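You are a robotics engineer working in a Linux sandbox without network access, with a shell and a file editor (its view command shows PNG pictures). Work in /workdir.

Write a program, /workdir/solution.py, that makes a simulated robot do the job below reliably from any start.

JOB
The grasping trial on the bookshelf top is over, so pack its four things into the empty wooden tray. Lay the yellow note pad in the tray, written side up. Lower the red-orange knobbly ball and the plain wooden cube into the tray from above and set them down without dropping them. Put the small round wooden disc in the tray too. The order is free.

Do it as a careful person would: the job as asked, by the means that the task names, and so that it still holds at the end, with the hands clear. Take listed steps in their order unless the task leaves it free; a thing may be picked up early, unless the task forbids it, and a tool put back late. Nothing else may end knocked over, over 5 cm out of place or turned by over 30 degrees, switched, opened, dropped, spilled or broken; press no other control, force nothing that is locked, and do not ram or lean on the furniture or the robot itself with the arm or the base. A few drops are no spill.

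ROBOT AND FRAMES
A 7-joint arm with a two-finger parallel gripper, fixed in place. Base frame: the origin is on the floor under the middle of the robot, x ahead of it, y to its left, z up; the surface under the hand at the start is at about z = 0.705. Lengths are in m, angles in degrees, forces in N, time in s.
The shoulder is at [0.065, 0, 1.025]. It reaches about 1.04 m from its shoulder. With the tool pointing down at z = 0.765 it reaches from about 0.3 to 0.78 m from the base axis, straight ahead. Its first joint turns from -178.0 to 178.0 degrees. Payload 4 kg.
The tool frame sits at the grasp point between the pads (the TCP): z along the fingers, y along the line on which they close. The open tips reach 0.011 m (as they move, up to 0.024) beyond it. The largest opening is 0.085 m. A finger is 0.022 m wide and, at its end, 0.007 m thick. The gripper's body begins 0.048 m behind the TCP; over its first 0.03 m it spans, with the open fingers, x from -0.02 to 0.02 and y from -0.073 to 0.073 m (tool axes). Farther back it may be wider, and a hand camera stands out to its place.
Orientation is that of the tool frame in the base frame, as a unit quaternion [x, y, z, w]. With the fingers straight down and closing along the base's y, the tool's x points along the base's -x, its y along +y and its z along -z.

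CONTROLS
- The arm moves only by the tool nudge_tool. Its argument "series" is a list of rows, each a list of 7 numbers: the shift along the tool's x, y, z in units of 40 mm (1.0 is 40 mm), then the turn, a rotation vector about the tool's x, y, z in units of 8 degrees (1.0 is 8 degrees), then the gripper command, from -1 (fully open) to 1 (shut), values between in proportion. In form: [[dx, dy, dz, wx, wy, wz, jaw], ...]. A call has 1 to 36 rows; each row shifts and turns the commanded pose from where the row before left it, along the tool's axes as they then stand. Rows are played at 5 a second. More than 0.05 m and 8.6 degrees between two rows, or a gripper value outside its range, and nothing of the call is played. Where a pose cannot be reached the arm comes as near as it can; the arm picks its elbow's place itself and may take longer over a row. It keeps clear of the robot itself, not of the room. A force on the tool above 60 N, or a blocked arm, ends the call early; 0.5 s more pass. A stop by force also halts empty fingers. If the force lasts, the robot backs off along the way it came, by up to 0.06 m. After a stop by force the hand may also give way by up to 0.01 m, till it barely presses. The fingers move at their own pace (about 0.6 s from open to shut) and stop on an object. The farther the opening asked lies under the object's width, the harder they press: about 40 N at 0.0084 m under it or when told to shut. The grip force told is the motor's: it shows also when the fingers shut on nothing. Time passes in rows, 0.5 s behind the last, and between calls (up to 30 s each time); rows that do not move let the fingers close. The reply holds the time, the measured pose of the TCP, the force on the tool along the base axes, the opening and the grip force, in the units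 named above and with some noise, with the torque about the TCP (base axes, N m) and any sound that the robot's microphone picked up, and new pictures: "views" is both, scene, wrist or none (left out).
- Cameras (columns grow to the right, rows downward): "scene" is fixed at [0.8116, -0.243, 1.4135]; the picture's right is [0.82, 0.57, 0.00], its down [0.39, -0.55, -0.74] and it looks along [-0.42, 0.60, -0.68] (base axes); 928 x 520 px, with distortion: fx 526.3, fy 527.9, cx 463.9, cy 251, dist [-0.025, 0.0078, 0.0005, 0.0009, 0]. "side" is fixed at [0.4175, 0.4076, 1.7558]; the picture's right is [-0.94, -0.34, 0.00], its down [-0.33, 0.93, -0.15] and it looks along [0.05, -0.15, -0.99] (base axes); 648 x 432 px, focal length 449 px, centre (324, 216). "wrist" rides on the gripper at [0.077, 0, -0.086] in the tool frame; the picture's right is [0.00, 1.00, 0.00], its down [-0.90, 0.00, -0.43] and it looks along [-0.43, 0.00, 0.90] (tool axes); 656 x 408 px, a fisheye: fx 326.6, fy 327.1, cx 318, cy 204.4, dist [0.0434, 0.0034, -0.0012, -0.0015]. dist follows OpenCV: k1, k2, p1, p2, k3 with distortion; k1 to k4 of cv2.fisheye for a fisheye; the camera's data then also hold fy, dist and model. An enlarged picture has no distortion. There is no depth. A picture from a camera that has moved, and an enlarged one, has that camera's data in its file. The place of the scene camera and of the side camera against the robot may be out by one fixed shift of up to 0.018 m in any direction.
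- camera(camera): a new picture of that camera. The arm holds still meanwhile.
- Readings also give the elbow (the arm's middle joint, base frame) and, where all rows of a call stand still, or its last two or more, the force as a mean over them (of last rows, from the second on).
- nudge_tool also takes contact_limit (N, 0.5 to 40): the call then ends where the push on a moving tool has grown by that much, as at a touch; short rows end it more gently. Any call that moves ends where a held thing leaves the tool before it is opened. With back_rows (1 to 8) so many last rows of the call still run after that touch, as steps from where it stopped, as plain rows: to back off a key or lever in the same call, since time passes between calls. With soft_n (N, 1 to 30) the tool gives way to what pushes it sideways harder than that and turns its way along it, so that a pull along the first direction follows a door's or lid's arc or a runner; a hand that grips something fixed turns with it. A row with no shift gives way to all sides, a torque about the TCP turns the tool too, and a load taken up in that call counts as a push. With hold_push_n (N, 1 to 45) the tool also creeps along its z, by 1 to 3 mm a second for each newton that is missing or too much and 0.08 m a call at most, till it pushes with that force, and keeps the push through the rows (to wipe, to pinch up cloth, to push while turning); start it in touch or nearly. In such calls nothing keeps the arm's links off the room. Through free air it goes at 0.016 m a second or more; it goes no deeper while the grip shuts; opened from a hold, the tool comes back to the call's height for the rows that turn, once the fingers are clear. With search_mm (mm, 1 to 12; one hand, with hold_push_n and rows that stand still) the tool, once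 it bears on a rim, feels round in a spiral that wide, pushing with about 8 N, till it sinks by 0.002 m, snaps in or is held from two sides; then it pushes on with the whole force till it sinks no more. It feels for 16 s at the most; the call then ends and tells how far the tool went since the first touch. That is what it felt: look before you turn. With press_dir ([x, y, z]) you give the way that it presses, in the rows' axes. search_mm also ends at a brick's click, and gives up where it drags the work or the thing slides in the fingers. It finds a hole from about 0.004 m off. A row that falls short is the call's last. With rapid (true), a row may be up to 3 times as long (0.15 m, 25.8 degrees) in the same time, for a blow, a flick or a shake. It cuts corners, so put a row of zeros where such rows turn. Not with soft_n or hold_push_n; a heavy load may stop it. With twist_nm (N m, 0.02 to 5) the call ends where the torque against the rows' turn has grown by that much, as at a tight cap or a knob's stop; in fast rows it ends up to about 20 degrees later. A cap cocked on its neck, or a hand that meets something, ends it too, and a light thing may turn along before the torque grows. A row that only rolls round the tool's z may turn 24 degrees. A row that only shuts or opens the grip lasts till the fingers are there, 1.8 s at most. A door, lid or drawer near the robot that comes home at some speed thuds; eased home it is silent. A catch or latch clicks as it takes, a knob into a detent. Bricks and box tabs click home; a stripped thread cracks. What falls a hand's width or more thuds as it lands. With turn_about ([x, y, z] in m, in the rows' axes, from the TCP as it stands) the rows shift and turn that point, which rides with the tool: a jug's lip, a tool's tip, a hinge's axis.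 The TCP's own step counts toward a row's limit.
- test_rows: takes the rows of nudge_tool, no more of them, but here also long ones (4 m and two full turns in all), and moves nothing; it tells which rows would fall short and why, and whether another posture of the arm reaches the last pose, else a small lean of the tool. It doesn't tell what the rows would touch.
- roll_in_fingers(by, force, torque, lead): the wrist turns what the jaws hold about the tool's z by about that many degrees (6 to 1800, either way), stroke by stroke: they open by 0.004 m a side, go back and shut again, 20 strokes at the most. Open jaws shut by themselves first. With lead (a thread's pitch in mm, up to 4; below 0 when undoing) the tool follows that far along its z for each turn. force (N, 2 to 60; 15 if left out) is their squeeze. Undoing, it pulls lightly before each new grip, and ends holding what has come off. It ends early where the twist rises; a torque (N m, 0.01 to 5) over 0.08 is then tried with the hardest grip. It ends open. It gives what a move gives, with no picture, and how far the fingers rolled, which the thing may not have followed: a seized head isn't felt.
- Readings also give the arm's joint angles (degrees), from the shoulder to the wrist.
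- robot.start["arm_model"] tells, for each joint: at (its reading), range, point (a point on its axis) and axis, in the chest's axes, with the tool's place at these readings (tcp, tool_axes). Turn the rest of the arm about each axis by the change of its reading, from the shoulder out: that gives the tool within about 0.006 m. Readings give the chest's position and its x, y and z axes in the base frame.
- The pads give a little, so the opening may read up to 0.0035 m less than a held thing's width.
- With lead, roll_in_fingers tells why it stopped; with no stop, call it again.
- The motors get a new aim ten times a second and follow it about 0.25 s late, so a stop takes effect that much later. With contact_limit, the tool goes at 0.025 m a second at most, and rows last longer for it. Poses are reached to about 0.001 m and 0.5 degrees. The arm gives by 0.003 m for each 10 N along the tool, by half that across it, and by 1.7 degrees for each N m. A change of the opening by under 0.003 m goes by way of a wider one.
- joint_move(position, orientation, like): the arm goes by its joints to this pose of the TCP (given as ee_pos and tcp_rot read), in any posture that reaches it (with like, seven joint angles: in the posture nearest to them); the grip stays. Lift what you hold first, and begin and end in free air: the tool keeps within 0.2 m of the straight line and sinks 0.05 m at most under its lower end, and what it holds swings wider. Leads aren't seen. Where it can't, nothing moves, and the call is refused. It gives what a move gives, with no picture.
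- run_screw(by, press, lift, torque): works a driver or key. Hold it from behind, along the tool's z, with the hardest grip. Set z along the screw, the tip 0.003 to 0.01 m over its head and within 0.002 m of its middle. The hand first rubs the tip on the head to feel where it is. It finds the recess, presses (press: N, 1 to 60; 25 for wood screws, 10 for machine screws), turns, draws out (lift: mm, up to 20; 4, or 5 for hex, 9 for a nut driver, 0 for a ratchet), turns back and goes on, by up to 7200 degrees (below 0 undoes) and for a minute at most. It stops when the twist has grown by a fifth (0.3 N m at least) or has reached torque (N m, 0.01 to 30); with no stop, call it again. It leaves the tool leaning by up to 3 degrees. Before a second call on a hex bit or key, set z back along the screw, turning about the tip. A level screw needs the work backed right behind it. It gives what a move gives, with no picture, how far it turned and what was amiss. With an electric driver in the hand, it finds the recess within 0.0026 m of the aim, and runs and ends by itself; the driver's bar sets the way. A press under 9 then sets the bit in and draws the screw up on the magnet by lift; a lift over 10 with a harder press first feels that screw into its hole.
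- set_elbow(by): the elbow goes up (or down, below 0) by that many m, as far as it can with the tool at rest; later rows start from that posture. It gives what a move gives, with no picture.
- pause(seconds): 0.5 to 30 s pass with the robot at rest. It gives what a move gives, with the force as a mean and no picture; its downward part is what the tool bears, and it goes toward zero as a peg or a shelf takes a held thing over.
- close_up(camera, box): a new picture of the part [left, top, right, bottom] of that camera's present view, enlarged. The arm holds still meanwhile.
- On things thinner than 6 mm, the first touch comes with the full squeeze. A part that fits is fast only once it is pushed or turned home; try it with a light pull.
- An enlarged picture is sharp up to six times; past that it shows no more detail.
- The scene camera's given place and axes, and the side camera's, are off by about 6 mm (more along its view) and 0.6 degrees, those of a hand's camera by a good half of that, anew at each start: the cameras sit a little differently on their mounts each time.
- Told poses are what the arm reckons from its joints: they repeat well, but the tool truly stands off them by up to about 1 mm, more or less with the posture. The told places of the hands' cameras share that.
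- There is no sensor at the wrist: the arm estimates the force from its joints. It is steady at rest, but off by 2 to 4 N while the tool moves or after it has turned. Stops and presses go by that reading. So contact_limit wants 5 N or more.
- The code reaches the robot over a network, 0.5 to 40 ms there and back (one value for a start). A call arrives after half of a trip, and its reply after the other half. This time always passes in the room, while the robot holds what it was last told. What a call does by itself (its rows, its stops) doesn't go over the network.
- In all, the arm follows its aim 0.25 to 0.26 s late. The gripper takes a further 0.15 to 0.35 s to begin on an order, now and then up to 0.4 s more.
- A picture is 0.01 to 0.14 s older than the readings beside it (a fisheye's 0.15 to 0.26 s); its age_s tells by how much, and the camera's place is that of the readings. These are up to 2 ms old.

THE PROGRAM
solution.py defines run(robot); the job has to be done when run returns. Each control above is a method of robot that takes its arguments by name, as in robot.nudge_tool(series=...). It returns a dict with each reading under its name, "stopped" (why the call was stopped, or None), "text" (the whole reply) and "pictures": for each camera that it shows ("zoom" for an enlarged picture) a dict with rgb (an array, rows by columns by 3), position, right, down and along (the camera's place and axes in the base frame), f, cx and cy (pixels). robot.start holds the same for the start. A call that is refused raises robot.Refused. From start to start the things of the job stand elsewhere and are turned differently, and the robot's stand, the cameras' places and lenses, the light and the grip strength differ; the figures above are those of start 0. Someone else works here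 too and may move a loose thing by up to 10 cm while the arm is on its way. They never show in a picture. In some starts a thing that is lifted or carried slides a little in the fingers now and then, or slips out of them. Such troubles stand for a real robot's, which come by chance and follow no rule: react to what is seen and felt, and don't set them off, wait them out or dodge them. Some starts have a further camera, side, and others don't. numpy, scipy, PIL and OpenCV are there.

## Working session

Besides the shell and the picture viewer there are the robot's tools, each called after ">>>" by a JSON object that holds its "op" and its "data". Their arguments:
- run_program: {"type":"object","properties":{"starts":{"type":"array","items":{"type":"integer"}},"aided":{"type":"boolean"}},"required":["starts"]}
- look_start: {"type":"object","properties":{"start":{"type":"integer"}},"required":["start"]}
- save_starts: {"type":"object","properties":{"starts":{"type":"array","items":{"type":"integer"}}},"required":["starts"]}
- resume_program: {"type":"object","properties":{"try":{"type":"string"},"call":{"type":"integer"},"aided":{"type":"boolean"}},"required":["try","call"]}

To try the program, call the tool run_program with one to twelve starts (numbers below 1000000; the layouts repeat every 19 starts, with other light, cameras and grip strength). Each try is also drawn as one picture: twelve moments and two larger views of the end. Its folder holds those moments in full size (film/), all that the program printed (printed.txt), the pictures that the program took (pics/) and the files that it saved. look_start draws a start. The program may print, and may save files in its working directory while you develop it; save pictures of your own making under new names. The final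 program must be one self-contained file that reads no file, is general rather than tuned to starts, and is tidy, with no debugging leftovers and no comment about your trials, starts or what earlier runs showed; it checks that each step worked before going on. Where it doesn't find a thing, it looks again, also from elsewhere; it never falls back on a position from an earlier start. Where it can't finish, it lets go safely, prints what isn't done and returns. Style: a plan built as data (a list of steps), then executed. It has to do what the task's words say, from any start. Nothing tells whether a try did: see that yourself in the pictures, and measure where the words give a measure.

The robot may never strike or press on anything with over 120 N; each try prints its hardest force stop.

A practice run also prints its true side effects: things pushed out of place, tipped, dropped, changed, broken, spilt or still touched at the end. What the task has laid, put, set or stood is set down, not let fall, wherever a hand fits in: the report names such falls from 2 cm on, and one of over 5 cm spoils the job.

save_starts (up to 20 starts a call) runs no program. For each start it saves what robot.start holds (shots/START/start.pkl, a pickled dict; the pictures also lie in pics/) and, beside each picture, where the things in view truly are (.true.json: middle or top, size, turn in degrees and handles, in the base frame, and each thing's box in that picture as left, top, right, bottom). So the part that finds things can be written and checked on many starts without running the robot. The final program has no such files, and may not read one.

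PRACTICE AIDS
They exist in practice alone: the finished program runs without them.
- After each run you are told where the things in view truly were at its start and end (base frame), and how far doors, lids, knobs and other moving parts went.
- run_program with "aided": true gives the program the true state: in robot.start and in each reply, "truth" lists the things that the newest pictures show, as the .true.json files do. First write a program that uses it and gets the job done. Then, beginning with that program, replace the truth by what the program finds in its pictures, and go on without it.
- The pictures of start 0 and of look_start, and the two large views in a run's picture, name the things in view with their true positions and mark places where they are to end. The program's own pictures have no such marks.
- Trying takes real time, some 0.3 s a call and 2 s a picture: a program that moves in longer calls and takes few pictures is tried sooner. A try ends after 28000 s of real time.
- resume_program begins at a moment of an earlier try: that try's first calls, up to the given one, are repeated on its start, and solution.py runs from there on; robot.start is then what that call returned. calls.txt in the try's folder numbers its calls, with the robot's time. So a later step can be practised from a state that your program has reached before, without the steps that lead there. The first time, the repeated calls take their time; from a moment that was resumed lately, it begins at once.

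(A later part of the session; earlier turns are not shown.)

>>> {"op": "run_program", "data": {"starts": [215,216,217,218,219], "aided": true}}

```text
start 215: the program ran to its end; ended at 283 s after 181 calls; force stops 0; side effects: none; picture: runs/017_start215/film.png
truly, at the start (base frame, m): note pad middle [0.588, 0.047, 0.71], turned -64.0 degrees; block tray top [0.444, 0.627, 0.71], turned 145.0 degrees; knobbly ball middle [0.242, 0.495, 0.736]; wooden cube middle [0.302, 0.35, 0.73], turned -35.0 degrees; wooden disc middle [0.331, 0.448, 0.716], turned 10.0 degrees; block tray middle [0.444, 0.627, 0.722], turned 145.0 degrees; axis sketch middle [0.481, 0.195, 0.705], its own corners [[0.394, 0.207, 0.705], [0.496, 0.109, 0.705], [0.567, 0.182, 0.705], [0.466, 0.281, 0.705]], 100% lying open; marker cap middle [0.637, 0.602, 1.217], turned 45.0 degrees
truly, at the end (base frame, m): note pad middle [0.462, 0.566, 0.716], turned -35.0 degrees; block tray top [0.444, 0.627, 0.71], turned 145.0 degrees; knobbly ball middle [0.417, 0.693, 0.742]; wooden cube middle [0.516, 0.633, 0.736], turned -35.0 degrees; wooden disc middle [0.374, 0.628, 0.722], turned 20.0 degrees; block tray middle [0.444, 0.627, 0.722], turned 145.0 degrees; power adapter middle [0.661, 0.331, 0.716], turned -19.0 degrees; board marker middle [0.502, 0.754, 1.217], turned 45.0 degrees; square peg middle [0.04, 0.695, 0.742], turned -55.0 degrees; axis sketch middle [0.481, 0.195, 0.705], its own corners [[0.394, 0.207, 0.705], [0.496, 0.109, 0.705], [0.567, 0.182, 0.705], [0.466, 0.281, 0.705]], 100% lying open; power adapter cord middle [0.691, 0.549, 0.584]; marker cap middle [0.637, 0.602, 1.217], turned 45.0 degrees; board marker middle [0.633,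 0.64, 1.217], turned -135.0 degrees; power adapter plug middle [0.685, 0.641, 0.56], turned -45.0 degrees; marker cap middle [0.669, 0.604, 1.217], turned -135.0 degrees; board marker middle [0.678, 0.561, 1.217], turned 45.0 degrees
truly, parts that move: joystick turns from -20 (shut) to 20 (open) degrees: -0 at the start, -0 to -0 on the way, -0 at the end; controller power button slides from 0 (shut) to 2 (open) mm: -0 at the start, -0 to -0 on the way, -0 at the end; controller auto button slides from 0 (shut) to 2 (open) mm: -0 at the start, -0 to -0 on the way, -0 at the end; controller zero button slides from 0 (shut) to 2 (open) mm: -0 at the start, -0 to -0 on the way, -0 at the end; supply power button slides from 0 (shut) to 2 (open) mm: -0 at the start, -0 to -0 on the way, -0 at the end
gras  pad 31 it has moved; set_  pad 69 the tray has moved; gras disc 101 it has moved; set_ disc 122 the tray has moved; gras cube 160 it has moved; set_ cube 188 the tray has moved; gras ball 223 it has moved; set_ ball 250 the tray has moved; All four things are in the tray.
cpu 62.6

start 216: the program ran to its end; ended at 293 s after 187 calls; force stops 0; side effects: none; picture: runs/017_start216/film.png
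truly, at the start (base frame, m): note pad middle [0.588, -0.003, 0.71], turned 173.0 degrees; block tray top [0.433, 0.556, 0.71], turned 118.0 degrees; knobbly ball middle [0.242, 0.425, 0.736]; wooden cube middle [0.328, 0.265, 0.73], turned 144.0 degrees; wooden disc middle [0.54, 0.359, 0.716], turned -89.0 degrees; block tray middle [0.433, 0.556, 0.722], turned 118.0 degrees; barrel plug middle [0.643, 0.066, 0.71], turned -94.0 degrees; joystick middle [0.73, -0.11, 0.793], turned to -0.0 degrees (shut -20.0, open 20.0); axis sketch middle [0.481, 0.124, 0.705], its own corners [[0.394, 0.137, 0.705], [0.496, 0.038, 0.705], [0.567, 0.111, 0.705], [0.466, 0.21, 0.705]], 100% lying open; adapter lead middle [0.647, 0.137, 0.71]; controller power button middle [0.757, -0.038, 0.751], slid to -0.0 (shut 0.0, open 0.002); controller auto button middle [0.773, -0.05, 0.751], slid to -0.0 (shut 0.0, open 0.002); joystick controller middle [0.753, -0.077, 0.734], turned -36.0 degrees; controller zero button middle [0.789, -0.062, 0.751], slid to -0.0 (shut 0.0, open 0.002); power supply box middle [0.765, 0.186, 0.731], turned -33.0 degrees; power adapter middle [0.661, 0.261, 0.716], turned -19.0 degrees
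truly, at the end (base frame, m): note pad middle [0.426, 0.497, 0.716], turned -152.0 degrees; block tray top [0.433, 0.556, 0.71], turned 118.0 degrees; knobbly ball middle [0.439, 0.626, 0.742]; wooden cube middle [0.5, 0.528, 0.736], turned 117.0 degrees; wooden disc middle [0.366, 0.587, 0.722], turned -61.0 degrees; block tray middle [0.433, 0.556, 0.722], turned 118.0 degrees; book middle [0.276, 0.388, 0.573], turned -45.0 degrees; board marker middle [0.502, 0.683, 1.217], turned 45.0 degrees; marker cap middle [0.46, 0.725, 1.217], turned 45.0 degrees; board marker middle [0.633, 0.569, 1.217], turned -135.0 degrees; marker cap middle [0.637, 0.532, 1.217], turned 45.0 degrees; power adapter middle [0.661, 0.261, 0.716], turned -19.0 degrees; book middle [0.273, 0.385, 0.533], turned -45.0 degrees; marker cap middle [0.669, 0.533, 1.217], turned -135.0 degrees; power adapter cord middle [0.691, 0.478, 0.584]; book middle [0.271, 0.381, 0.505], turned -44.0 degrees
truly, parts that move: joystick turns from -20 (shut) to 20 (open) degrees: -0 at the start, -0 to -0 on the way, -0 at the end; controller power button slides from 0 (shut) to 2 (open) mm: -0 at the start, -0 to -0 on the way, -0 at the end; controller auto button slides from 0 (shut) to 2 (open) mm: -0 at the start, -0 to -0 on the way, -0 at the end; controller zero button slides from 0 (shut) to 2 (open) mm: -0 at the start, -0 to -0 on the way, -0 at the end; supply power button slides from 0 (shut) to 2 (open) mm: -0 at the start, -0 to -0 on the way, -0 at the end
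gras  pad 30 it has moved; set_  pad 72 the tray has moved; gras disc 102 it has moved; gras disc 115 ething on its way down; set_ disc 139 the tray has moved; gras cube 175 it has moved; set_ cube 203 the tray has moved; gras ball 237 it has moved; set_ ball 260 the tray has moved; All four things are in the tray.
cpu 61.1

start 217: the program ran to its end; ended at 347 s after 214 calls; force stops 0; side effects: none; picture: runs/017_start217/film.png
truly, at the start (base frame, m): note pad middle [0.549, 0.099, 0.71], turned -43.0 degrees; block tray top [0.408, 0.637, 0.71], turned 58.0 degrees; knobbly ball middle [0.242, 0.495, 0.736]; wooden cube middle [0.289, 0.395, 0.73], turned 46.0 degrees; wooden disc middle [0.586, 0.408, 0.716], turned -133.0 degrees; block tray middle [0.408, 0.637, 0.722], turned 58.0 degrees; axis sketch middle [0.481, 0.195, 0.705], its own corners [[0.394, 0.207, 0.705], [0.496, 0.109, 0.705], [0.567, 0.182, 0.705], [0.466, 0.281, 0.705]], 100% lying open
truly, at the end (base frame, m): note pad middle [0.419, 0.578, 0.716], turned -122.0 degrees; block tray top [0.408, 0.637, 0.71], turned 58.0 degrees; knobbly ball middle [0.4, 0.685, 0.742]; wooden cube middle [0.47, 0.673, 0.736], turned 57.0 degrees; wooden disc middle [0.343, 0.619, 0.722], turned -60.0 degrees; block tray middle [0.408, 0.637, 0.722], turned 58.0 degrees; square peg middle [0.1, 0.68, 0.742], turned -55.0 degrees; square peg middle [0.022, 0.716, 0.742], turned -25.0 degrees; board marker middle [0.502, 0.754, 1.217], turned 45.0 degrees; power adapter middle [0.661, 0.331, 0.716], turned -19.0 degrees; marker cap middle [0.46, 0.795, 1.217], turned 45.0 degrees; axis sketch middle [0.481, 0.195, 0.705], its own corners [[0.394, 0.207, 0.705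], [0.496, 0.109, 0.705], [0.567, 0.182, 0.705], [0.466, 0.281, 0.705]], 100% lying open; board marker middle [0.633, 0.64, 1.217], turned -135.0 degrees; marker cap middle [0.637, 0.602, 1.217], turned 45.0 degrees; power adapter cord middle [0.691, 0.549, 0.584]; power adapter plug middle [0.685, 0.641, 0.56], turned -45.0 degrees
truly, parts that move: joystick turns from -20 (shut) to 20 (open) degrees: -0 at the start, -0 to -0 on the way, -0 at the end; controller power button slides from 0 (shut) to 2 (open) mm: -0 at the start, -0 to -0 on the way, -0 at the end; controller auto button slides from 0 (shut) to 2 (open) mm: -0 at the start, -0 to -0 on the way, -0 at the end; controller zero button slides from 0 (shut) to 2 (open) mm: -0 at the start, -0 to -0 on the way, -0 at the end; supply power button slides from 0 (shut) to 2 (open) mm: -0 at the start, -0 to -0 on the way, -0 at the end
gras  pad 30 it has moved; set_  pad 69 the tray has moved; find  pad 102  is nowhere to be seen; gras disc 150 it has moved; set_ disc 184 the tray has moved; gras cube 223 it has moved; set_ cube 254 the tray has moved; gras ball 287 it has moved; set_ ball 315 the tray has moved; All four things are in the tray.
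cpu 80.2

start 218: the program ran to its end; ended at 748 s after 464 calls; force stops 0; side effects: none; picture: runs/017_start218/film.png
truly, at the start (base frame, m): note pad middle [0.623, 0.026, 0.71], turned -52.0 degrees; block tray top [0.488, 0.588, 0.71], turned 136.0 degrees; knobbly ball middle [0.277, 0.46, 0.736]; wooden cube middle [0.561, 0.336, 0.73], turned -70.0 degrees; wooden disc middle [0.261, 0.349, 0.716], turned 91.0 degrees; block tray middle [0.488, 0.588, 0.722], turned 136.0 degrees; square peg middle [0.099, 0.593, 0.742], turned -25.0 degrees; square peg middle [0.177, 0.558, 0.742], turned -55.0 degrees; peg board middle [-0.035, 0.699, 0.722], turned -45.0 degrees; square peg middle [-0.074, 0.738, 0.75], turned -45.0 degrees
truly, at the end (base frame, m): note pad middle [0.502, 0.53, 0.716], turned -44.0 degrees; block tray top [0.488, 0.588, 0.71], turned 136.0 degrees; knobbly ball middle [0.496, 0.515, 0.753]; wooden cube middle [0.561, 0.582, 0.736], turned -43.0 degrees; wooden disc middle [0.417, 0.596, 0.722], turned 92.0 degrees; block tray middle [0.488, 0.588, 0.722], turned 136.0 degrees; square peg middle [0.177, 0.558, 0.742], turned -55.0 degrees; square peg middle [0.099, 0.593, 0.742], turned -25.0 degrees; power adapter middle [0.696, 0.296, 0.716], turned -19.0 degrees; board marker middle [0.537, 0.719, 1.217], turned 45.0 degrees; axis sketch middle [0.516, 0.159, 0.705], its own corners [[0.43, 0.172, 0.705], [0.531, 0.073, 0.705], [0.602, 0.147, 0.705], [0.501, 0.245, 0.705]], 100% lying open; power adapter cord middle [0.727, 0.513, 0.584]; board marker middle [0.668, 0.604, 1.217], turned -135.0 degrees; marker cap middle [0.496, 0.76, 1.217], turned 45.0 degrees; power adapter plug middle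 [0.721, 0.605, 0.56], turned -45.0 degrees
truly, parts that move: joystick turns from -20 (shut) to 20 (open) degrees: -0 at the start, -0 to -0 on the way, -0 at the end; controller power button slides from 0 (shut) to 2 (open) mm: -0 at the start, -0 to -0 on the way, -0 at the end; controller auto button slides from 0 (shut) to 2 (open) mm: -0 at the start, -0 to -0 on the way, -0 at the end; controller zero button slides from 0 (shut) to 2 (open) mm: -0 at the start, -0 to -0 on the way, -0 at the end; supply power button slides from 0 (shut) to 2 (open) mm: -0 at the start, -0 to -0 on the way, -0 at the end
gras  pad 41 it has moved; set_  pad 80 the tray has moved; gras disc 115 it has moved; set_ disc 145 the tray has moved; gras cube 187 it has moved; set_ cube 223 the tray has moved; gras ball 261 it has moved; set_ ball 288 the tray has moved; conf  pad 311 it is not in the tray; loca  pad 347  is nowhere to be seen; loca  pad 394  is nowhere to be seen; loca  pad 438  is nowhere to be seen; loca  pad 484  is nowhere to be seen; loca  pad 530  is nowhere to be seen; loca  pad 584  is nowhere to be seen; loca  pad 636  is nowhere to be seen; loca  pad 688  is nowhere to be seen; loca  pad 733  is nowhere to be seen; Not done: the note pad (the note pad is nowhere to be seen).
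cpu 203.4

start 219: the program ran to its end; ended at 290 s after 183 calls; force stops 0; side effects: none; picture: runs/017_start219/film.png
truly, at the start (base frame, m): note pad middle [0.558, 0.009, 0.71], turned -125.0 degrees; block tray top [0.35, 0.593, 0.71], turned 126.0 degrees; knobbly ball middle [0.207, 0.46, 0.736]; wooden cube middle [0.228, 0.351, 0.73], turned -36.0 degrees; wooden disc middle [0.399, 0.25, 0.716], turned 134.0 degrees; block tray middle [0.35, 0.593, 0.722], turned 126.0 degrees; square peg middle [0.099, 0.679, 0.742], turned -55.0 degrees; square peg middle [0.021, 0.714, 0.742], turned -25.0 degrees
truly, at the end (base frame, m): note pad middle [0.353, 0.525, 0.716], turned -54.0 degrees; block tray top [0.35, 0.593, 0.71], turned 126.0 degrees; knobbly ball middle [0.349, 0.663, 0.742]; wooden cube middle [0.42, 0.573, 0.736], turned -54.0 degrees; wooden disc middle [0.282, 0.613, 0.722], turned 170.0 degrees; block tray middle [0.35, 0.593, 0.722], turned 126.0 degrees; square peg middle [0.099, 0.679, 0.742], turned -55.0 degrees; square peg middle [0.021, 0.714, 0.742], turned -25.0 degrees; power adapter middle [0.625, 0.296, 0.716], turned -19.0 degrees; board marker middle [0.598, 0.604, 1.217], turned -135.0 degrees; marker cap middle [0.601, 0.567, 1.217], turned 45.0 degrees; axis sketch middle [0.445, 0.159, 0.705], its own corners [[0.359, 0.172, 0.705], [0.46, 0.073, 0.705], [0.532, 0.146, 0.705], [0.43, 0.245, 0.705]], 100% lying open; power adapter cord middle [0.656, 0.513, 0.584]
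truly, parts that move: joystick turns from -20 (shut) to 20 (open) degrees: -0 at the start, -0 to -0 on the way, -0 at the end; controller power button slides from 0 (shut) to 2 (open) mm: -0 at the start, -0 to -0 on the way, -0 at the end; controller auto button slides from 0 (shut) to 2 (open) mm: -0 at the start, -0 to -0 on the way, -0 at the end; controller zero button slides from 0 (shut) to 2 (open) mm: -0 at the start, -0 to -0 on the way, -0 at the end; supply power button slides from 0 (shut) to 2 (open) mm: -0 at the start, -0 to -0 on the way, -0 at the end
gras  pad 29 it has moved; set_  pad 72 the tray has moved; gras disc 109 it has moved; set_ disc 136 the tray has moved; gras cube 173 it has moved; set_ cube 200 the tray has moved; gras ball 233 it has moved; set_ ball 255 the tray has moved; All four things are in the tray.
cpu 62.0
```

```bash
cd /workdir/dev && wc -l p*.py && cat build.sh && cat p1_head.py p2_world.py p3_vision.py
```

```text
   16 p1_head.py
  254 p2_world.py
  257 p3_vision.py
   66 p4_map.py
  114 p5_plan.py
   85 p6_arm.py
  332 p7_job.py
 1124 total
#!/bin/bash
cd /workdir/dev
if [ "$1" = final ]; then cat p[0-9]_*.py | grep -v '^ *dbg(' > ../solution.py
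else cat p[0-9]_*.py $1 logwrap.py > ../solution.py; fi
python3 -m py_compile ../solution.py; rm -rf ../__pycache__
"""Pack the note pad, the disc, the cube and the ball into the wooden tray.

The fixed cameras tell roughly where things are. The hand camera, calibrated on the open
fingers, measures them by fitting their shapes to its pictures. Grasps and places are chosen with
a model of the hand, and every step is checked by sight and by feel before the next one begins.
"""
from collections import Counter, namedtuple
from copy import copy
from dataclasses import dataclass, replace
from functools import cache, cached_property
from itertools import combinations, dropwhile, product

import cv2
import numpy as np
from scipy import ndimage
from scipy.spatial.transform import Rotation, Slerp

SHELF_Z = 0.705          # the stated height of the shelf top; the calibration refines it
UP = np.array([0.0, 0.0, 1.0])


class Trouble(Exception):
    """A step did not work out."""


# ---------------------------------------------------------------------------------------------
# The things and their shapes
# ---------------------------------------------------------------------------------------------

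@dataclass(frozen=True)
class Kind:
    """What a thing is like."""
    name: str
    form: str
    size: tuple
    tint: tuple = ()         # log G, log R/G and log G/B, less those of the shelf top
    tip_gaps: tuple = ()     # how far over its foot the finger tips may stay, the best first
    rough: float = 0.0004    # how far its real outline strays from the plain form
    give: float = 0.0        # how much narrower it gets in a firm grip

    @property
    def half(self):
        return np.array(self.size) / 2


PAD = Kind("note pad", "box", (0.076, 0.076, 0.011), (0.65, -0.41, -0.10), (0.0018,))
CUBE = Kind("wooden cube", "box", (0.05, 0.05, 0.05), (0.66, -0.36, -0.24), (0.008, 0.02, 0.033))
DISC = Kind("wooden disc", "cylinder", (0.039, 0.039, 0.022), (0.50, -0.24, -0.15), (0.003,))
BALL = Kind("knobbly ball", "ball", (0.062, 0.062, 0.062), (-0.30, 0.46, -0.06), (0.008, 0.016), rough=0.0018, give=0.015)
TRAY = Kind("tray", "tray", (0.26, 0.2, 0.035), (0.37, -0.27, -0.06), rough=0.001)
FINGERS = Kind("fingers", "fingers", (0.022, 0.085, 0.038))
TRAY_WALL, TRAY_FLOOR = 0.006, 0.006
SHELF_TINT = (0.0, 0.0, 0.0)


def unit(vectors):
    return vectors / (np.linalg.norm(vectors, axis=-1, keepdims=True) + 1e-12)


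def turned(yaw):
    return Rotation.from_euler("z", yaw, degrees=True).as_matrix()


def heading(vector):
    return np.degrees(np.arctan2(vector[..., 1], vector[..., 0]))


def wrapped(angle):
    return (angle + 180) % 360 - 180


def lattice(*ticks):
    return np.stack(np.meshgrid(*ticks, indexing="ij"), -1)


def circle(count):
    angles = np.arange(count) * 2 * np.pi / count
    return np.stack([np.cos(angles), np.sin(angles), 0 * angles], -1)


def box_edges(half, shows):
    """Points and tangents along each edge of a box for whose two faces shows(face, face) holds."""
    points, tangents = [], []
    for (i, j), signs in product(combinations(range(3), 2), product((-1, 1), repeat=2)):
        if shows((i, signs[0]), (j, signs[1])):
            along = np.eye(3)[3 - i - j]
            middle = half * (signs[0] * np.eye(3)[i] + signs[1] * np.eye(3)[j])
            for share in np.linspace(-0.88, 0.88, int(20 * (half @ along) / half.max())):
                points.append(middle + share * half * along)
                tangents.append(along)
    return np.array(points), np.array(tangents)


def cylinder_edges(half, eye):
    """Points and tangents along the rims and the sides of an upright cylinder, as they show from eye."""
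    ring, ends = np.tile(circle(48), (2, 1)), np.repeat([UP, -UP], 48, 0)
    rims = (ring + ends) * half
    shows = (((eye - rims) * ring).sum(1) > 0) | (((eye - rims) * ends).sum(1) > 0)
    graze = np.degrees(np.arccos(half[0] / max(half[0], np.hypot(*eye[:2]))))
    sides = [turned(heading(eye) + angle) @ [half[0], 0, share * half[2]] for angle in (-graze, graze)
             for share in np.linspace(-0.8, 0.8, int(10 * np.hypot(*unit(eye)[:2]) ** 2))]
    return np.vstack([rims[shows], *sides]), np.vstack([np.cross(UP, ring[shows]), *[UP] * len(sides)])


def box_points(box, spacing):
    """Points spread over the faces of a box (low corner, high corner)."""
    counts = np.ceil(np.abs(box[1] - box[0]) / spacing).astype(int) + 1
    points = lattice(*map(np.linspace, box[0], box[1], counts)).reshape(-1, 3)
    return points[(np.isclose(points, box[0]) | np.isclose(points, box[1])).any(1)]


def box_distance(excess):
    """Signed distance to a box, from how far a point lies beyond each pair of its faces."""
    return np.linalg.norm(np.maximum(excess, 0), axis=-1) + np.minimum(excess.max(-1), 0)


@dataclass(frozen=True, eq=False)
class Pose:
    centre: np.ndarray
    axes: np.ndarray

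    def local(self, points):
        return (points - self.centre) @ self.axes

    def placed(self, points):
        return self.centre + points @ self.axes.T

    def moved(self, step):
        """Shifted by step[:3] and turned by the rotation vector step[3:]."""
        return replace(self, centre=self.centre + step[:3],
                       axes=Rotation.from_rotvec(step[3:]).as_matrix() @ self.axes)

    def shifted(self, by):
        return replace(self, centre=self.centre + by)

    def raised(self, by):
        return self.shifted(by * UP)

    def no_lower_than(self, height):
        return self.raised(max(0.0, height - self.centre[2]))

    def carried(self, before, after):
        """Taken along by a body that goes from the pose before to the pose after."""
        return replace(self, centre=after.placed(before.local(self.centre)),
                       axes=after.axes @ before.axes.T @ self.axes)


@dataclass(frozen=True, eq=False)
class Thing(Pose):
    """A thing at a pose; score (0 to 1) tells how well a picture bore that out."""
    kind: Kind
    score: float = 0.0
    on_edge: bool = False    # a cylinder that stands on its rim has its axis along x instead of z

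    def as_stood(self, vectors):
        return vectors[..., ::-1] if self.on_edge else vectors

    @property
    def half(self):
        return self.as_stood(self.kind.half)

    @property
    def is_round(self):
        """Seen from above."""
        return self.kind.form in ("ball", "cylinder") and not self.on_edge

    @cached_property
    def hull(self):
        """Points that span the thing."""
        half = self.half
        if self.kind.form == "ball":
            rings = [circle(16) * np.cos(angle) + UP * np.sin(angle) for angle in np.radians(range(-90, 91, 30))]
            return self.placed(half * np.vstack(rings))
        if self.kind.form == "cylinder":
            return self.placed(half * self.as_stood(np.vstack([circle(24) - UP, circle(24) + UP])))
        return self.placed(box_points(np.array([-half, half]), half[0] / 3))

    @property
    def foot(self):
        return self.hull[:, 2].min()

    @property
    def top(self):
        return self.hull[:, 2].max()

    @property
    def tilt(self):
        return np.degrees(np.arccos(min(1.0, abs(self.axes[2, 2]))))

    def outline(self, eye):
        """Points and tangents of the edges that show from eye."""
        half, eye = self.half, self.local(eye)
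        if self.kind.form == "ball":
            ring = Rotation.align_vectors([eye], [UP])[0].apply(circle(60))
            sine = half[0] / np.linalg.norm(eye)
            points = half[0] * (ring * np.sqrt(max(1 - sine ** 2, 0)) + unit(eye) * sine)
            tangents = np.cross(unit(eye), ring)
        elif self.kind.form == "cylinder":
            points, tangents = map(self.as_stood, cylinder_edges(self.kind.half, self.as_stood(eye)))
        elif self.kind.form == "fingers":
            ends = FINGER_EDGES + [0, half[1], 0]
            ends = np.concatenate([ends, ends * [1, -1, 1]])
            points = np.linspace(ends[:, 0], ends[:, 1], 8).reshape(-1, 3)
            tangents = np.tile(unit(ends[:, 1] - ends[:, 0]), (8, 1))
        else:
            points, tangents = box_edges(half, lambda *faces: any(s * eye[i] > half[i] for i, s in faces))
            if self.kind.form == "tray":
                inner = box_edges(half - [TRAY_WALL, TRAY_WALL, 0], lambda *faces: (2, 1) in faces)
                points, tangents = np.vstack([points, inner[0]]), np.vstack([tangents, inner[1]])
        return self.placed(points), tangents @ self.axes.T

    def face(self):
        """Points that show the thing's own colour from above."""
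        points = lattice(*[np.linspace(-0.85, 0.85, 9)] * 2, [0.0 if self.kind is BALL else 1.0]).reshape(-1, 3)
        if self.is_round:
            points = points[np.hypot(points[:, 0], points[:, 1]) < 0.87]
        return self.placed(points * self.half)

    def distance(self, points):
        """Signed distance of points to the thing; of the tray only the walls count."""
        local, half = self.local(points), self.half
        if self.kind.form == "ball":      # nothing that comes from above gets under it
            return np.linalg.norm(np.maximum(points - self.centre, [-np.inf, -np.inf, 0]), axis=-1) - half[0]
        if self.is_round:
            across = np.linalg.norm(local[..., :2], axis=-1) - half[0]
        else:
            across = box_distance(np.abs(local[..., :2]) - half[:2])
        if self.kind.form == "tray":
            across = np.abs(across + TRAY_WALL / 2) - TRAY_WALL / 2
        return box_distance(np.stack([across, np.abs(local[..., 2]) - half[2]], -1))

    def covers(self, points, margin=0.0):
        """Whether points lie over or under the thing, grown by margin."""
        local, half = self.local(points)[..., :2], self.half[:2]
        if self.is_round:
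            return np.linalg.norm(local, axis=-1) < half[0] + margin
        return (np.abs(local) < half + margin).all(-1)


# ---------------------------------------------------------------------------------------------
# The hand's shape
# ---------------------------------------------------------------------------------------------

FULL_OPENING = 0.085
# The edges of an open finger that the hand camera sees (tool frame, y from the finger's inner face).
FINGER_EDGES = np.array([[(11, 2, 7.6), (11, 6.5, 7.6)], [(11, 2.5, -26.7), (11, 6.5, -26.7)],
                         [(11, 1.7, -24), (11, 1.7, 6)], [(11, 7, -24), (11, 7, 6)],
                         [(-8, 0.3, 10.8), (8, 0.3, 10.8)], [(-11, 0.35, -20), (-11, 0.35, 4)]]) / 1000


def tip_depth(opening):
    """How far the finger tips reach beyond the TCP; they swing forward as they close."""
    return 0.024 - 0.013 * (opening / FULL_OPENING) ** 2.8


def hand_parts(opening):
    """The hand as boxes (low corner, high corner) in the tool frame, the six finger parts first."""
    y, tip = opening / 2, tip_depth(opening)
    finger = [((-0.011, y, tip - 0.038), (0.011, y + 0.007, tip)),
              ((-0.011, y, tip - 0.040), (0.011, y + 0.015, tip - 0.007)),
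              ((-0.020, y, -0.048), (0.020, y + 0.032, tip - 0.040))]
    body = [((-0.020, -0.073, -0.105), (0.020, 0.073, -0.048)),      # linkage
            ((-0.060, -0.040, -0.140), (0.040, 0.040, -0.080)),      # housing
            ((0.040, -0.016, -0.125), (0.108, 0.016, -0.075))]       # camera
    return np.concatenate([finger, np.multiply(finger, [1, -1, 1]), body])


@cache
def hand_points(opening):
    return np.vstack([box_points(part, 0.008) for part in hand_parts(opening)])


# ---------------------------------------------------------------------------------------------
# Seeing
# ---------------------------------------------------------------------------------------------

EDGE_WEIGHTS = (1, 2, 2)     # a change of hue counts for more than one of brightness


def sample(image, pixels):
    """The image's values at pixels (..., 2); zero outside it."""
    flat = np.clip(pixels, -9, 9999).reshape(-1, 2).astype(np.float32)
    padded = np.pad(flat, ((0, 512 - len(flat) % 512), (0, 0))).reshape(-1, 512, 2)
    values = cv2.remap(np.asarray(image, np.float32), padded, None, cv2.INTER_LINEAR)
    return values.reshape(-1, *image.shape[2:])[:len(flat)].reshape(pixels.shape[:-1] + image.shape[2:])


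def tool_pose(reply):
    return Pose(np.array(reply["ee_pos"]), Rotation.from_quat(reply["tcp_rot"]).as_matrix())


class View:
    """One picture of a reply. mount is the hand camera's true place in the tool frame."""

    def __init__(self, reply, camera, mount=None):
        self.picture, self.tool = reply["pictures"][camera], tool_pose(reply)
        self.axes = np.column_stack([self.picture[key] for key in ("right", "down", "along")])
        self.eye = np.array(self.picture["position"]) if mount is None else self.tool.placed(mount)
        self.open_sight = np.pad(np.ones(np.subtract(self.picture["rgb"].shape[:2], 6), np.float32), 3)
        if camera == "wrist":
            for part in hand_parts(max(reply["opening"], 0))[:6]:
                self.hide(self.tool.placed(box_points(part, 0.02)))

    def silhouette(self, points):
        """The pixels that a convex body covers, and a few more."""
        mask = np.zeros(self.open_sight.shape, np.uint8)
        patch = cv2.convexHull(self.project(points).astype(np.int32))
        return cv2.polylines(cv2.fillConvexPoly(mask, patch, 1), [patch], True, 1, 7) > 0

    def hide(self, points):
        self.open_sight = self.open_sight * ~self.silhouette(points)

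    def from_tool(self):
        """The same view in the tool's frame."""
        view = copy(self)
        view.eye, view.axes = self.tool.local(self.eye), self.tool.axes.T @ self.axes
        return view

    def project(self, points):
        lens = self.picture
        x, y, z = np.moveaxis((points - self.eye) @ self.axes, -1, 0)
        if lens.get("model") == "fisheye":
            radius = np.hypot(x, y) + 1e-12
            angle = np.minimum(np.arctan2(radius, z), 1.5)
            scale = angle * np.polyval([*lens["dist"][3::-1], 1], angle ** 2) / radius
            x, y = x * scale, y * scale
        else:
            k1, k2, p1, p2, k3 = lens.get("dist", np.zeros(5))
            z = np.maximum(z, np.hypot(x, y) / 1.6 + 1e-9)
            x, y = x / z, y / z
            r2 = x * x + y * y
            scale = np.polyval([k3, k2, k1, 1], r2)
            x, y = (x * scale + 2 * p1 * x * y + p2 * (r2 + 2 * x * x),
                    y * scale + 2 * p2 * x * y + p1 * (r2 + 2 * y * y))
        return np.stack([lens["cx"] + lens["f"] * x, lens["cy"] + lens.get("fy", lens["f"]) * y], -1)

    def at(self, image, points):
        return sample(image, self.project(points))

    @cached_property
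    def colours(self):
        """Each pixel's log G, log R/G and log G/B."""
        smooth = cv2.GaussianBlur(np.asarray(self.picture["rgb"], np.float32), (0, 0), 0.8)
        red, green, blue = np.moveaxis(np.log(smooth + 4), -1, 0)
        return np.stack([green, red - green, green - blue], -1)

    @cached_property
    def shelf_colour(self):
        """The colour of the shelf top here; tints go by it, which takes out the light and the colour cast."""
        wood = (self.colours > [3.6, 0.3, 0.25]).all(-1) & (self.colours[..., 1] < 0.7)
        return np.median(self.colours[wood], 0) if wood.mean() > 0.04 else np.array([4.6, 0.45, 0.45])

    def likeness(self, tint, colours=None, leeway=0.09):
        """0 to 1 for each pixel (or each of colours): how near it is to tint. Shade counts for little."""
        green, redness, yellowness = np.moveaxis(self.colours if colours is None else colours, -1, 0)
        want, white = np.float32(self.shelf_colour + tint), np.float32(np.log(258))
        level = green - yellowness + want[2]      # judged by blue, the last channel to be overexposed
        want_red, want_green = np.minimum(level + want[1], white), np.minimum(level, white)
        off = ((redness - want_red + want_green) ** 2 + (green - want_green) ** 2) / leeway ** 2
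        return np.exp(-0.5 * (off + ((level - want[0]) / 0.6) ** 2))

    @cached_property
    def edges(self):
        """0 to 1 for each pixel: how clearly an edge passes by."""
        slopes = [cv2.Sobel(self.colours, -1, *order, scale=0.25) * np.float32(EDGE_WEIGHTS) for order in ((1, 0), (0, 1))]
        return cv2.dilate(edginess(np.linalg.norm(np.dstack(slopes), axis=-1) / 2), np.ones((3, 3)))


def edge_evidence(view, thing, reach=0.0):
    """How strong an edge runs along the thing's outline, and up to reach to either side of it.

    Returns the offsets, the contrast for each outline point and offset, and by how many offsets each
    point moves for a unit step of Thing.moved. It returns None where too little of the thing shows.
    """
    points, tangents = thing.outline(view.eye)
    shows = (view.at(view.open_sight, points) > 0.5) | (thing.kind is FINGERS)
    if shows.sum() < 10:
        return None
    points, tangents = points[shows], tangents[shows]
    pixels = view.project(points)
    flow = np.stack([view.project(points + 1e-5 * axis) - pixels for axis in np.eye(3)], -1) / 1e-5
    pixels_per_metre = view.picture["f"] / np.linalg.norm(thing.centre - view.eye)
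    grain = max(1.0, thing.kind.rough * pixels_per_metre)
    along = grain * unit(np.einsum("nij,nj->ni", flow, tangents))
    across = along[:, ::-1] * [1, -1]
    shift = np.einsum("ni,nij->nj", across, flow) / grain ** 2
    last = 4 + np.ceil(reach * pixels_per_metre / grain)
    offsets = np.arange(-last, last + 0.1, 0.5)
    spots = pixels[:, None] + offsets[:, None] * across[:, None]

    def change(way):
        step = sample(view.colours, spots + way[:, None]) - sample(view.colours, spots - way[:, None])
        return np.linalg.norm(step * ([0, 1.5, 0] if thing.kind is BALL else EDGE_WEIGHTS), axis=-1)

    contrast = np.maximum(change(across) - change(along), 0)
    return offsets, contrast, np.hstack([shift, np.cross(points - thing.centre, shift)])


def edginess(contrast):
    return contrast ** 2 / (contrast ** 2 + 0.09 ** 2)


def snap(view, thing, spans):
    """The thing moved, by up to spans (as in Thing.moved), to where its edges fit best."""
    spans = np.asarray(spans)
    count = 1 + 2 * min(8, round(4000 ** (1 / np.count_nonzero(spans)) / 2))
    steps = lattice(*[np.linspace(-span, span, count) if span else [0] for span in spans]).reshape(-1, 6)
    evidence = edge_evidence(view, thing, 1.5 * (spans[:3].max() + spans[3:].max() * thing.kind.half[0]))
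    if evidence is None:
        return thing
    offsets, contrast, motion = evidence
    strength = ndimage.gaussian_filter1d(edginess(contrast / 1.5), len(offsets) / count / 4, axis=1)
    columns = np.clip(np.rint(2 * (steps @ motion.T - offsets[0])).astype(int), 0, len(offsets) - 1)
    return thing.moved(steps[strength[np.arange(len(motion)), columns].sum(1).argmax()])


def fit(view, thing, spans, share=0.75):
    """The thing fitted to the picture's edges within spans. A full score wants that share of it in sight."""
    spans = np.multiply(spans, [1, 1, 1, *[thing.kind is not BALL] * 2, not thing.is_round])
    thing = snap(view, snap(view, thing, spans), spans / 3)
    scale = np.minimum(spans, np.repeat([0.002, 0.05], 3))
    for _ in range(4):
        evidence = edge_evidence(view, thing)
        if evidence is None:
            return replace(thing, score=0.0)
        offsets, contrast, motion = evidence
        pull = contrast ** 3 * np.exp(-0.5 * (offsets / 1.5) ** 2) + 1e-12
        miss = pull @ offsets / pull.sum(1)
        support = edginess(contrast[:, np.abs(offsets) <= 1].max(1))
        weight = support / np.sqrt(1 + miss ** 2)
        system = weight[:, None] * motion * scale
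        thing = thing.moved(scale * np.linalg.solve(system.T @ system + np.eye(6), system.T @ (weight * miss)))
    return replace(thing, score=support.sum() / max(len(support), share * len(thing.outline(view.eye)[0])))


def track(view, thing, spans):
    """The thing fitted where it is expected, unless it fits clearly better elsewhere within spans."""
    here, *elsewhere = (fit(view, thing, np.multiply(spans, part), share=0.5) for part in (0.2, 0.5, 1))
    return max([here, *elsewhere], key=lambda found: found.score + 0.06 * (found is here))


def track_in_hand(view, thing):
    """A held thing (tool frame) fitted where it was, unless it fits clearly better at another hold of the fingers."""
    bulge = 0.6 * thing.kind.give * unit(view.eye - thing.centre)      # what is squeezed looks nearer
    found = fit(view, thing.shifted(bulge), (0.003, 0, 0.003, 0, 0.08, 0), share=0.5)
    if found.score < 0.8:
        holds = [thing.moved(np.array([x - thing.centre[0], 0, z - thing.centre[2], 0, pitch, 0])).shifted(bulge)
                 for x, z, pitch in product((-0.016, 0, 0.016), (0.005, 0.018, 0.031), (-0.35, 0, 0.35))]
        other = ranked(fit(view, hold, (0.01, 0, 0.01, 0, 0.22, 0), share=0.5) for hold in holds)[0]
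        if other.score > max(0.65, found.score + 0.2):
            found = other
    return found.shifted(-bulge) if found.score > 0.5 else replace(thing, score=found.score)


def ranked(things):
    return sorted(things, key=lambda thing: -thing.score)


def judged_by_colour(view, thing):
    face = thing.face()
    sight = view.at(view.open_sight, face)
    colour = sight @ view.likeness(thing.kind.tint, view.at(view.colours, face)) / (sight.sum() + 1e-6)
    return replace(thing, score=thing.score * min(1, 0.2 + 1.3 * colour))


def top_answer(colour, edges, thing, cell):
    """How well the thing's top, at each cell of maps seen from above, is filled by its colour and framed by edges."""
    count = int(np.linalg.norm(thing.half[:2]) / cell) + 2
    points = thing.centre + lattice(*[np.arange(-count, count + 1) * cell] * 2, [0.0])[:, :, 0]
    inside, frame = thing.covers(points), thing.covers(points, cell / 2) & ~thing.covers(points, -cell / 2)
    filled, framed = (cv2.filter2D(layer, -1, np.float32(mask / mask.sum()))
                      for layer, mask in ((colour, inside), (edges, frame)))
    return filled * framed ** 2


def detect(view, kind, near, radius, ground, on_edge=False):
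    """Fitted poses of kind within radius of near, the best first. ground(point) is the height it stands on."""
    model = Thing(near, np.eye(3), kind, on_edge=on_edge)
    cell = 0.006 if kind is TRAY else 0.003
    ticks = np.arange(-radius - kind.size[0], radius + kind.size[0], cell)
    height = ground(near) + model.half[2] * (1 if kind is BALL else 2)
    plane = lattice(near[0] + ticks, near[1] + ticks, [height])[:, :, 0]
    colour, edges = (view.at(layer * view.open_sight, plane) for layer in (view.likeness(kind.tint), view.edges))
    yaws = [0] if model.is_round else range(0, 90 if kind.form == "box" else 180, 4 if kind is TRAY else 10)
    models = [replace(model, axes=turned(yaw)) for yaw in yaws]
    answers = np.array([top_answer(colour, edges, model, cell) for model in models])
    best = np.where(np.linalg.norm((plane - near)[..., :2], axis=-1) <= radius, answers.max(0), 0)
    spans = (0.02, 0.02, 0, 0, 0, 0.1) if kind is TRAY else (0.012, 0.012, 0, 0, 0, 0.3)
    found = []
    while len(found) < 5 and best.max() > 0.01:
        i, j = np.unravel_index(best.argmax(), best.shape)
        best[np.linalg.norm(plane - plane[i, j], axis=-1) < 0.4 * kind.size[1]] = 0
        centre = np.array([*plane[i, j, :2], ground(plane[i, j]) + model.half[2]])
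        guess = replace(models[answers[:, i, j].argmax()], centre=centre)
        found.append(judged_by_colour(view, fit(view, guess, spans)))
    return ranked(found)


def as_it_lies(view, flat):
    """A thing that was fitted lying flat, or the same propped up on something where that fits clearly better."""
    if flat.kind is BALL or flat.score > 0.9:
        return flat
    guesses = []
    for tilt, axis in product((0.45, 0.85), circle(8)):
        guess, sight = flat.moved(np.r_[0, 0, 0, tilt * axis]), view.eye - flat.centre
        guess = guess.shifted(sight * (flat.foot - guess.foot) / sight[2])
        guesses.append(fit(view, guess, (0.015, 0.015, 0, 0, 0, 0.3)))
    propped = ranked(judged_by_colour(view, fit(view, guess, (0.004, 0.004, 0.008, 0.25, 0.25, 0.1)))
                     for guess in ranked(guesses)[:4])[0]
    better = propped.score > max(0.7, flat.score + 0.08) and propped.centre[2] > flat.centre[2] + 0.004
    return propped if better else flat


def camera_mount(reply):
    """The hand camera's true place in the tool frame, from where the open fingers show in its picture."""
    view = View(reply, "wrist").from_tool()
    fingers = Thing(np.zeros(3), np.eye(3), FINGERS)
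    for span in (0.013, 0.004):
        fingers = fit(view, fingers, (span, span, span, 0, 0, 0))
    return fingers.local(view.eye)


def shows_writing(view, pad):
    """Whether there are dark strokes on the pad's upper side."""
    ticks = np.linspace(-0.8, 0.8, 64)
    light = view.at(view.colours[..., 0], pad.placed(lattice(ticks, ticks, [1.0])[:, :, 0] * PAD.half))
    return np.mean(cv2.morphologyEx(light, cv2.MORPH_BLACKHAT, np.ones((7, 7))) > 0.08) > 0.01
```

```bash
cd /workdir/dev && cat p4_map.py p5_plan.py
```

```text
class Surroundings:
    """Where the wall is and what else stands on the shelf, carved out of the hand camera's pictures.

    Space counts as taken until a picture shows wood, paper or a thing of the job behind it.
    """
    CELL, LEVELS, EXTENT = 0.006, 22, 1.1
    WALL_GAP = 0.07          # the room that is counted on behind the shelf's far edge

    def __init__(self):
        ticks = np.arange(-self.EXTENT, self.EXTENT, self.CELL)
        self.cells = lattice(ticks, ticks, [SHELF_Z])[:, :, 0]
        self.wood, self.covered = np.zeros((2, len(ticks), len(ticks)), bool)
        self.nearest_look = np.full(self.wood.shape, np.inf)
        self.free = np.zeros((*self.wood.shape, self.LEVELS), bool)

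    def add(self, view, things):
        def without_specks(mask, size):
            return cv2.medianBlur(np.uint8(mask), size) > 0

        light, redness, yellowness = np.moveaxis(view.colours - view.shelf_colour, -1, 0)
        warmth = redness + yellowness
        paper = without_specks((light > 0.2) & (warmth < -0.78), 31)
        dark = without_specks(warmth + 0.55 * light < -0.85, 3) & ~paper | without_specks(light < -0.9, 13)
        pale = without_specks(warmth < -0.52, 7) & ~ndimage.maximum_filter(paper, 35)
        harmless = ndimage.grey_opening(~dark & ~pale, 15)
        for thing in things:
            harmless |= view.silhouette(thing.hull)
        distance = np.linalg.norm(self.cells - view.eye, axis=-1)
        near = distance < 1.9 * (view.eye[2] - SHELF_Z)
        columns = self.cells[near][:, None] + np.outer(np.arange(self.LEVELS) * self.CELL, UP)
        self.free[near] |= view.at(harmless * view.open_sight, columns) > 0.5
        self.wood[near] |= view.at(without_specks(view.likeness(SHELF_TINT) > 0.15, 9), self.cells[near]) > 0.5
        nearer = near & (distance < self.nearest_look) & (view.at(view.open_sight, self.cells) > 0.5)
        self.covered[nearer] = view.at(harmless, self.cells[nearer]) < 0.5
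        self.nearest_look[nearer] = distance[nearer]

    def heights(self, things):
        """For each cell, how high something other than the things may stand on it."""
        sector = np.rint(bearing(self.cells)).astype(int) % 360
        radius = np.linalg.norm((self.cells - SHOULDER)[..., :2], axis=-1)
        front = np.full(360, np.inf)
        wood = ndimage.binary_opening(self.wood)
        np.minimum.at(front, sector[wood], radius[wood])
        on_shelf = (radius > front[sector] + 0.015) & (self.wall_distance()(self.cells) > self.WALL_GAP + 0.015)
        on_shelf &= ~np.any([thing.covers(self.cells, 0.004) for thing in things], 0)
        levels = on_shelf * np.maximum(np.cumprod(~self.free, -1).sum(-1), 2 * self.covered)
        return self.CELL * np.minimum(levels, ndimage.rank_filter(levels, -3, size=3))      # without lone cells

    def wall_distance(self):
        """As a function of the place. The wall rises behind the longest straight edge at which the wood ends."""
        wood, normals, bins = (self.cells - SHOULDER)[self.wood], circle(360), np.arange(0.2, 1.4, 0.002)
        counts = np.array([np.histogram(wood @ normal, bins)[0] for normal in normals], float)
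        counts = ndimage.gaussian_filter1d(counts, 2)
        drop = counts[:, :-10] - 2 * np.maximum.accumulate(counts[:, ::-1], 1)[:, ::-1][:, 10:]
        way, edge = np.unravel_index(drop.argmax(), drop.shape)
        return lambda points: bins[edge + 4] + self.WALL_GAP - (points - SHOULDER) @ normals[way]

    def distances_from_way(self, start, goal):
        offsets, way = (self.cells - start)[..., :2], (goal - start)[:2]
        return np.linalg.norm(offsets - np.clip(offsets @ way / (way @ way + 1e-9), 0, 1)[..., None] * way, axis=-1)

    def index(self, points):
        """Points as fractional indices of cell and level."""
        return np.moveaxis((points - self.cells[0, 0]) / self.CELL, -1, 0)


# ---------------------------------------------------------------------------------------------
# Choosing grasps and places
# ---------------------------------------------------------------------------------------------

SHOULDER = np.array([0.06, 0.0, 1.025])
WRIST = np.array([0.0, 0.0, -0.31])      # the wrist joint in the tool frame
WRIST_REACH = (0.27, 0.722)              # its distance from the shoulder, short of the elbow's stops
WRIST_ROOM = 0.16                        # it keeps this far from the wall and from what hangs there
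ROOM, LEAST_ROOM = 0.012, 0.0015         # the clearance that the hand would like to have, and that it needs
LEANS = (0, 6, 12, 18, 24, 30)


def tool_axes(yaw, lean):
    """Fingers down with the camera on the side of yaw, and their tips leaning towards that side."""
    return Rotation.from_euler("ZY", [yaw, -lean], degrees=True).as_matrix() @ np.diag([1.0, -1.0, -1.0])


def bearing(point):
    return heading(point - SHOULDER)


def opening_for(kind):
    return min(FULL_OPENING, kind.size[0] + 0.014 + 2 * kind.rough)


class Space:
    """The room that the hand has round a place: among the things, the clutter and the wall."""

    def __init__(self, surroundings, things, near, but):
        self.surroundings, self.others = surroundings, [thing for thing in things if thing.kind is not but]
        self.wall_distance = surroundings.wall_distance()
        self.corner = np.maximum(surroundings.index(near).astype(int) - 50, 0) * [1, 1, 0]
        heights = surroundings.heights(things)[self.corner[0]:, self.corner[1]:][:100, :100]
        empty = heights[..., None] <= surroundings.CELL * np.arange(surroundings.LEVELS + 8)
        self.clutter = surroundings.CELL * (ndimage.distance_transform_edt(empty) - 0.5
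                                            - ndimage.distance_transform_edt(~empty)) + empty.all()

    def clearance(self, points):
        index = self.surroundings.index(points) - self.corner[:, None]
        return min(ndimage.map_coordinates(self.clutter, index, order=1, mode="nearest").min(),
                   self.wall_distance(points).min(), *[thing.distance(points).min() for thing in self.others])

    def reaches(self, pose):
        """Whether the arm can bring the tool straight down to pose."""
        wrists = np.array([pose.raised(lift).placed(WRIST) for lift in (0, 0.1)])
        spans = np.linalg.norm(wrists - SHOULDER, axis=1)
        return (WRIST_REACH[0] < spans.min() and spans.max() < WRIST_REACH[1]
                and self.wall_distance(wrists).min() > WRIST_ROOM)

    def best(self, options, points):
        """Of (cost, tool pose) options the one with room for points (tool frame), and its clearance."""
        best, least = None, np.inf
        for cost, pose in sorted(options, key=lambda option: option[0]):
            if cost >= least:
                break
            if self.reaches(pose):
                clearance = self.clearance(pose.placed(points))
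                cost += 10 * max(0.0, ROOM - clearance) ** 2 / ROOM + (clearance < LEAST_ROOM)
                if cost < least:
                    best, least = (pose, clearance), cost
        if best is None:
            raise Trouble("it is out of reach")
        return best


def awkwardness(pose):
    """A cost for a tool that is far from upright, or twisted far from having its camera on the far side."""
    twist = abs(wrapped(heading(pose.axes[:, 0]) - bearing(pose.centre)))
    return (0.0001 * twist + 0.002 * max(0.0, twist - 120)
            + 0.3 * abs(pose.axes[2, 1]) + max(0.0, abs(pose.axes[2, 0]) - 0.5))


def choose_slot(kind, tray, packed):
    """The middle of a free quarter of the tray; the nearer ones are for the flat things."""
    quarters = [np.array([x, y, 0]) for x, y in product((-1, 1), repeat=2)]
    free = [quarter for quarter in quarters
            if not any((tray.local(thing.centre) * quarter)[:2].min() > 0 for thing in packed)]
    slots = sorted((tray.placed(quarter * 0.45 * (TRAY.half - TRAY_WALL)) for quarter in free),
                   key=lambda slot: np.linalg.norm(slot - SHOULDER))
    waiting = [flat for flat in (PAD, DISC) if all(thing.kind is not flat for thing in packed)]
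    return slots[waiting.index(kind) if kind in waiting else len(waiting)]


def choose_grasp(space, thing, slot):
    """A tool pose round the thing, leaning as much as it takes to reach slot, and its clearance."""
    kind = thing.kind
    needed = next((lean for lean in LEANS if space.reaches(Pose(slot, tool_axes(bearing(slot) + 30, lean)))),
                  LEANS[-1])
    options = []
    yaws = range(0, 360, 10 if thing.is_round else 180 if thing.on_edge else 90)
    for yaw, lean, gap in product(yaws, LEANS, kind.tip_gaps):
        pose = Pose(thing.centre, thing.axes @ tool_axes(yaw, lean))
        tips = thing.local(pose.placed(hand_points(kind.size[0] - kind.give)))[:, 2].min()
        pose = pose.shifted(max(0.0, gap - thing.half[2] - tips) * thing.axes[:, 2])
        options.append((awkwardness(pose) + max(0.004 * (needed - lean), 0.001 * (lean - needed)) + 4 * gap, pose))
    return space.best(options, hand_points(opening_for(kind)))


def choose_place(space, held, tool, tray, slot):
    """A tool pose that has the held thing on the tray's floor near slot, flat if it can be, and its clearance."""
    room = TRAY.half[:2] - TRAY_WALL - held.kind.half[:2] - 0.004
    ticks = [np.linspace(-half, half, int(half / 0.003)) for half in room]
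    spots = tray.placed(lattice(*ticks, [TRAY_FLOOR - TRAY.half[2]]).reshape(-1, 3))
    detours, options = np.linalg.norm((spots - slot)[:, :2], axis=1), []
    for yaw, tilt in product(range(0, 360, 15), (0, 8, 16)):
        pose = tool.carried(held, Pose(slot, tray.axes @ turned(yaw)))
        pose = pose.moved(np.r_[0, 0, 0, np.radians(tilt) * pose.axes[:, 1]])
        thing = held.carried(tool, pose)
        centres = pose.centre + spots - [*thing.centre[:2], thing.foot]
        costs = detours + awkwardness(pose) + 0.005 * tilt + 0.01 * (not held.is_round and yaw % 90 != 0)
        options += [(cost, Pose(centre, pose.axes)) for cost, centre in zip(costs, centres)]
    return space.best(options, np.vstack([hand_points(opening_for(held.kind)), tool.local(held.hull)]))
```

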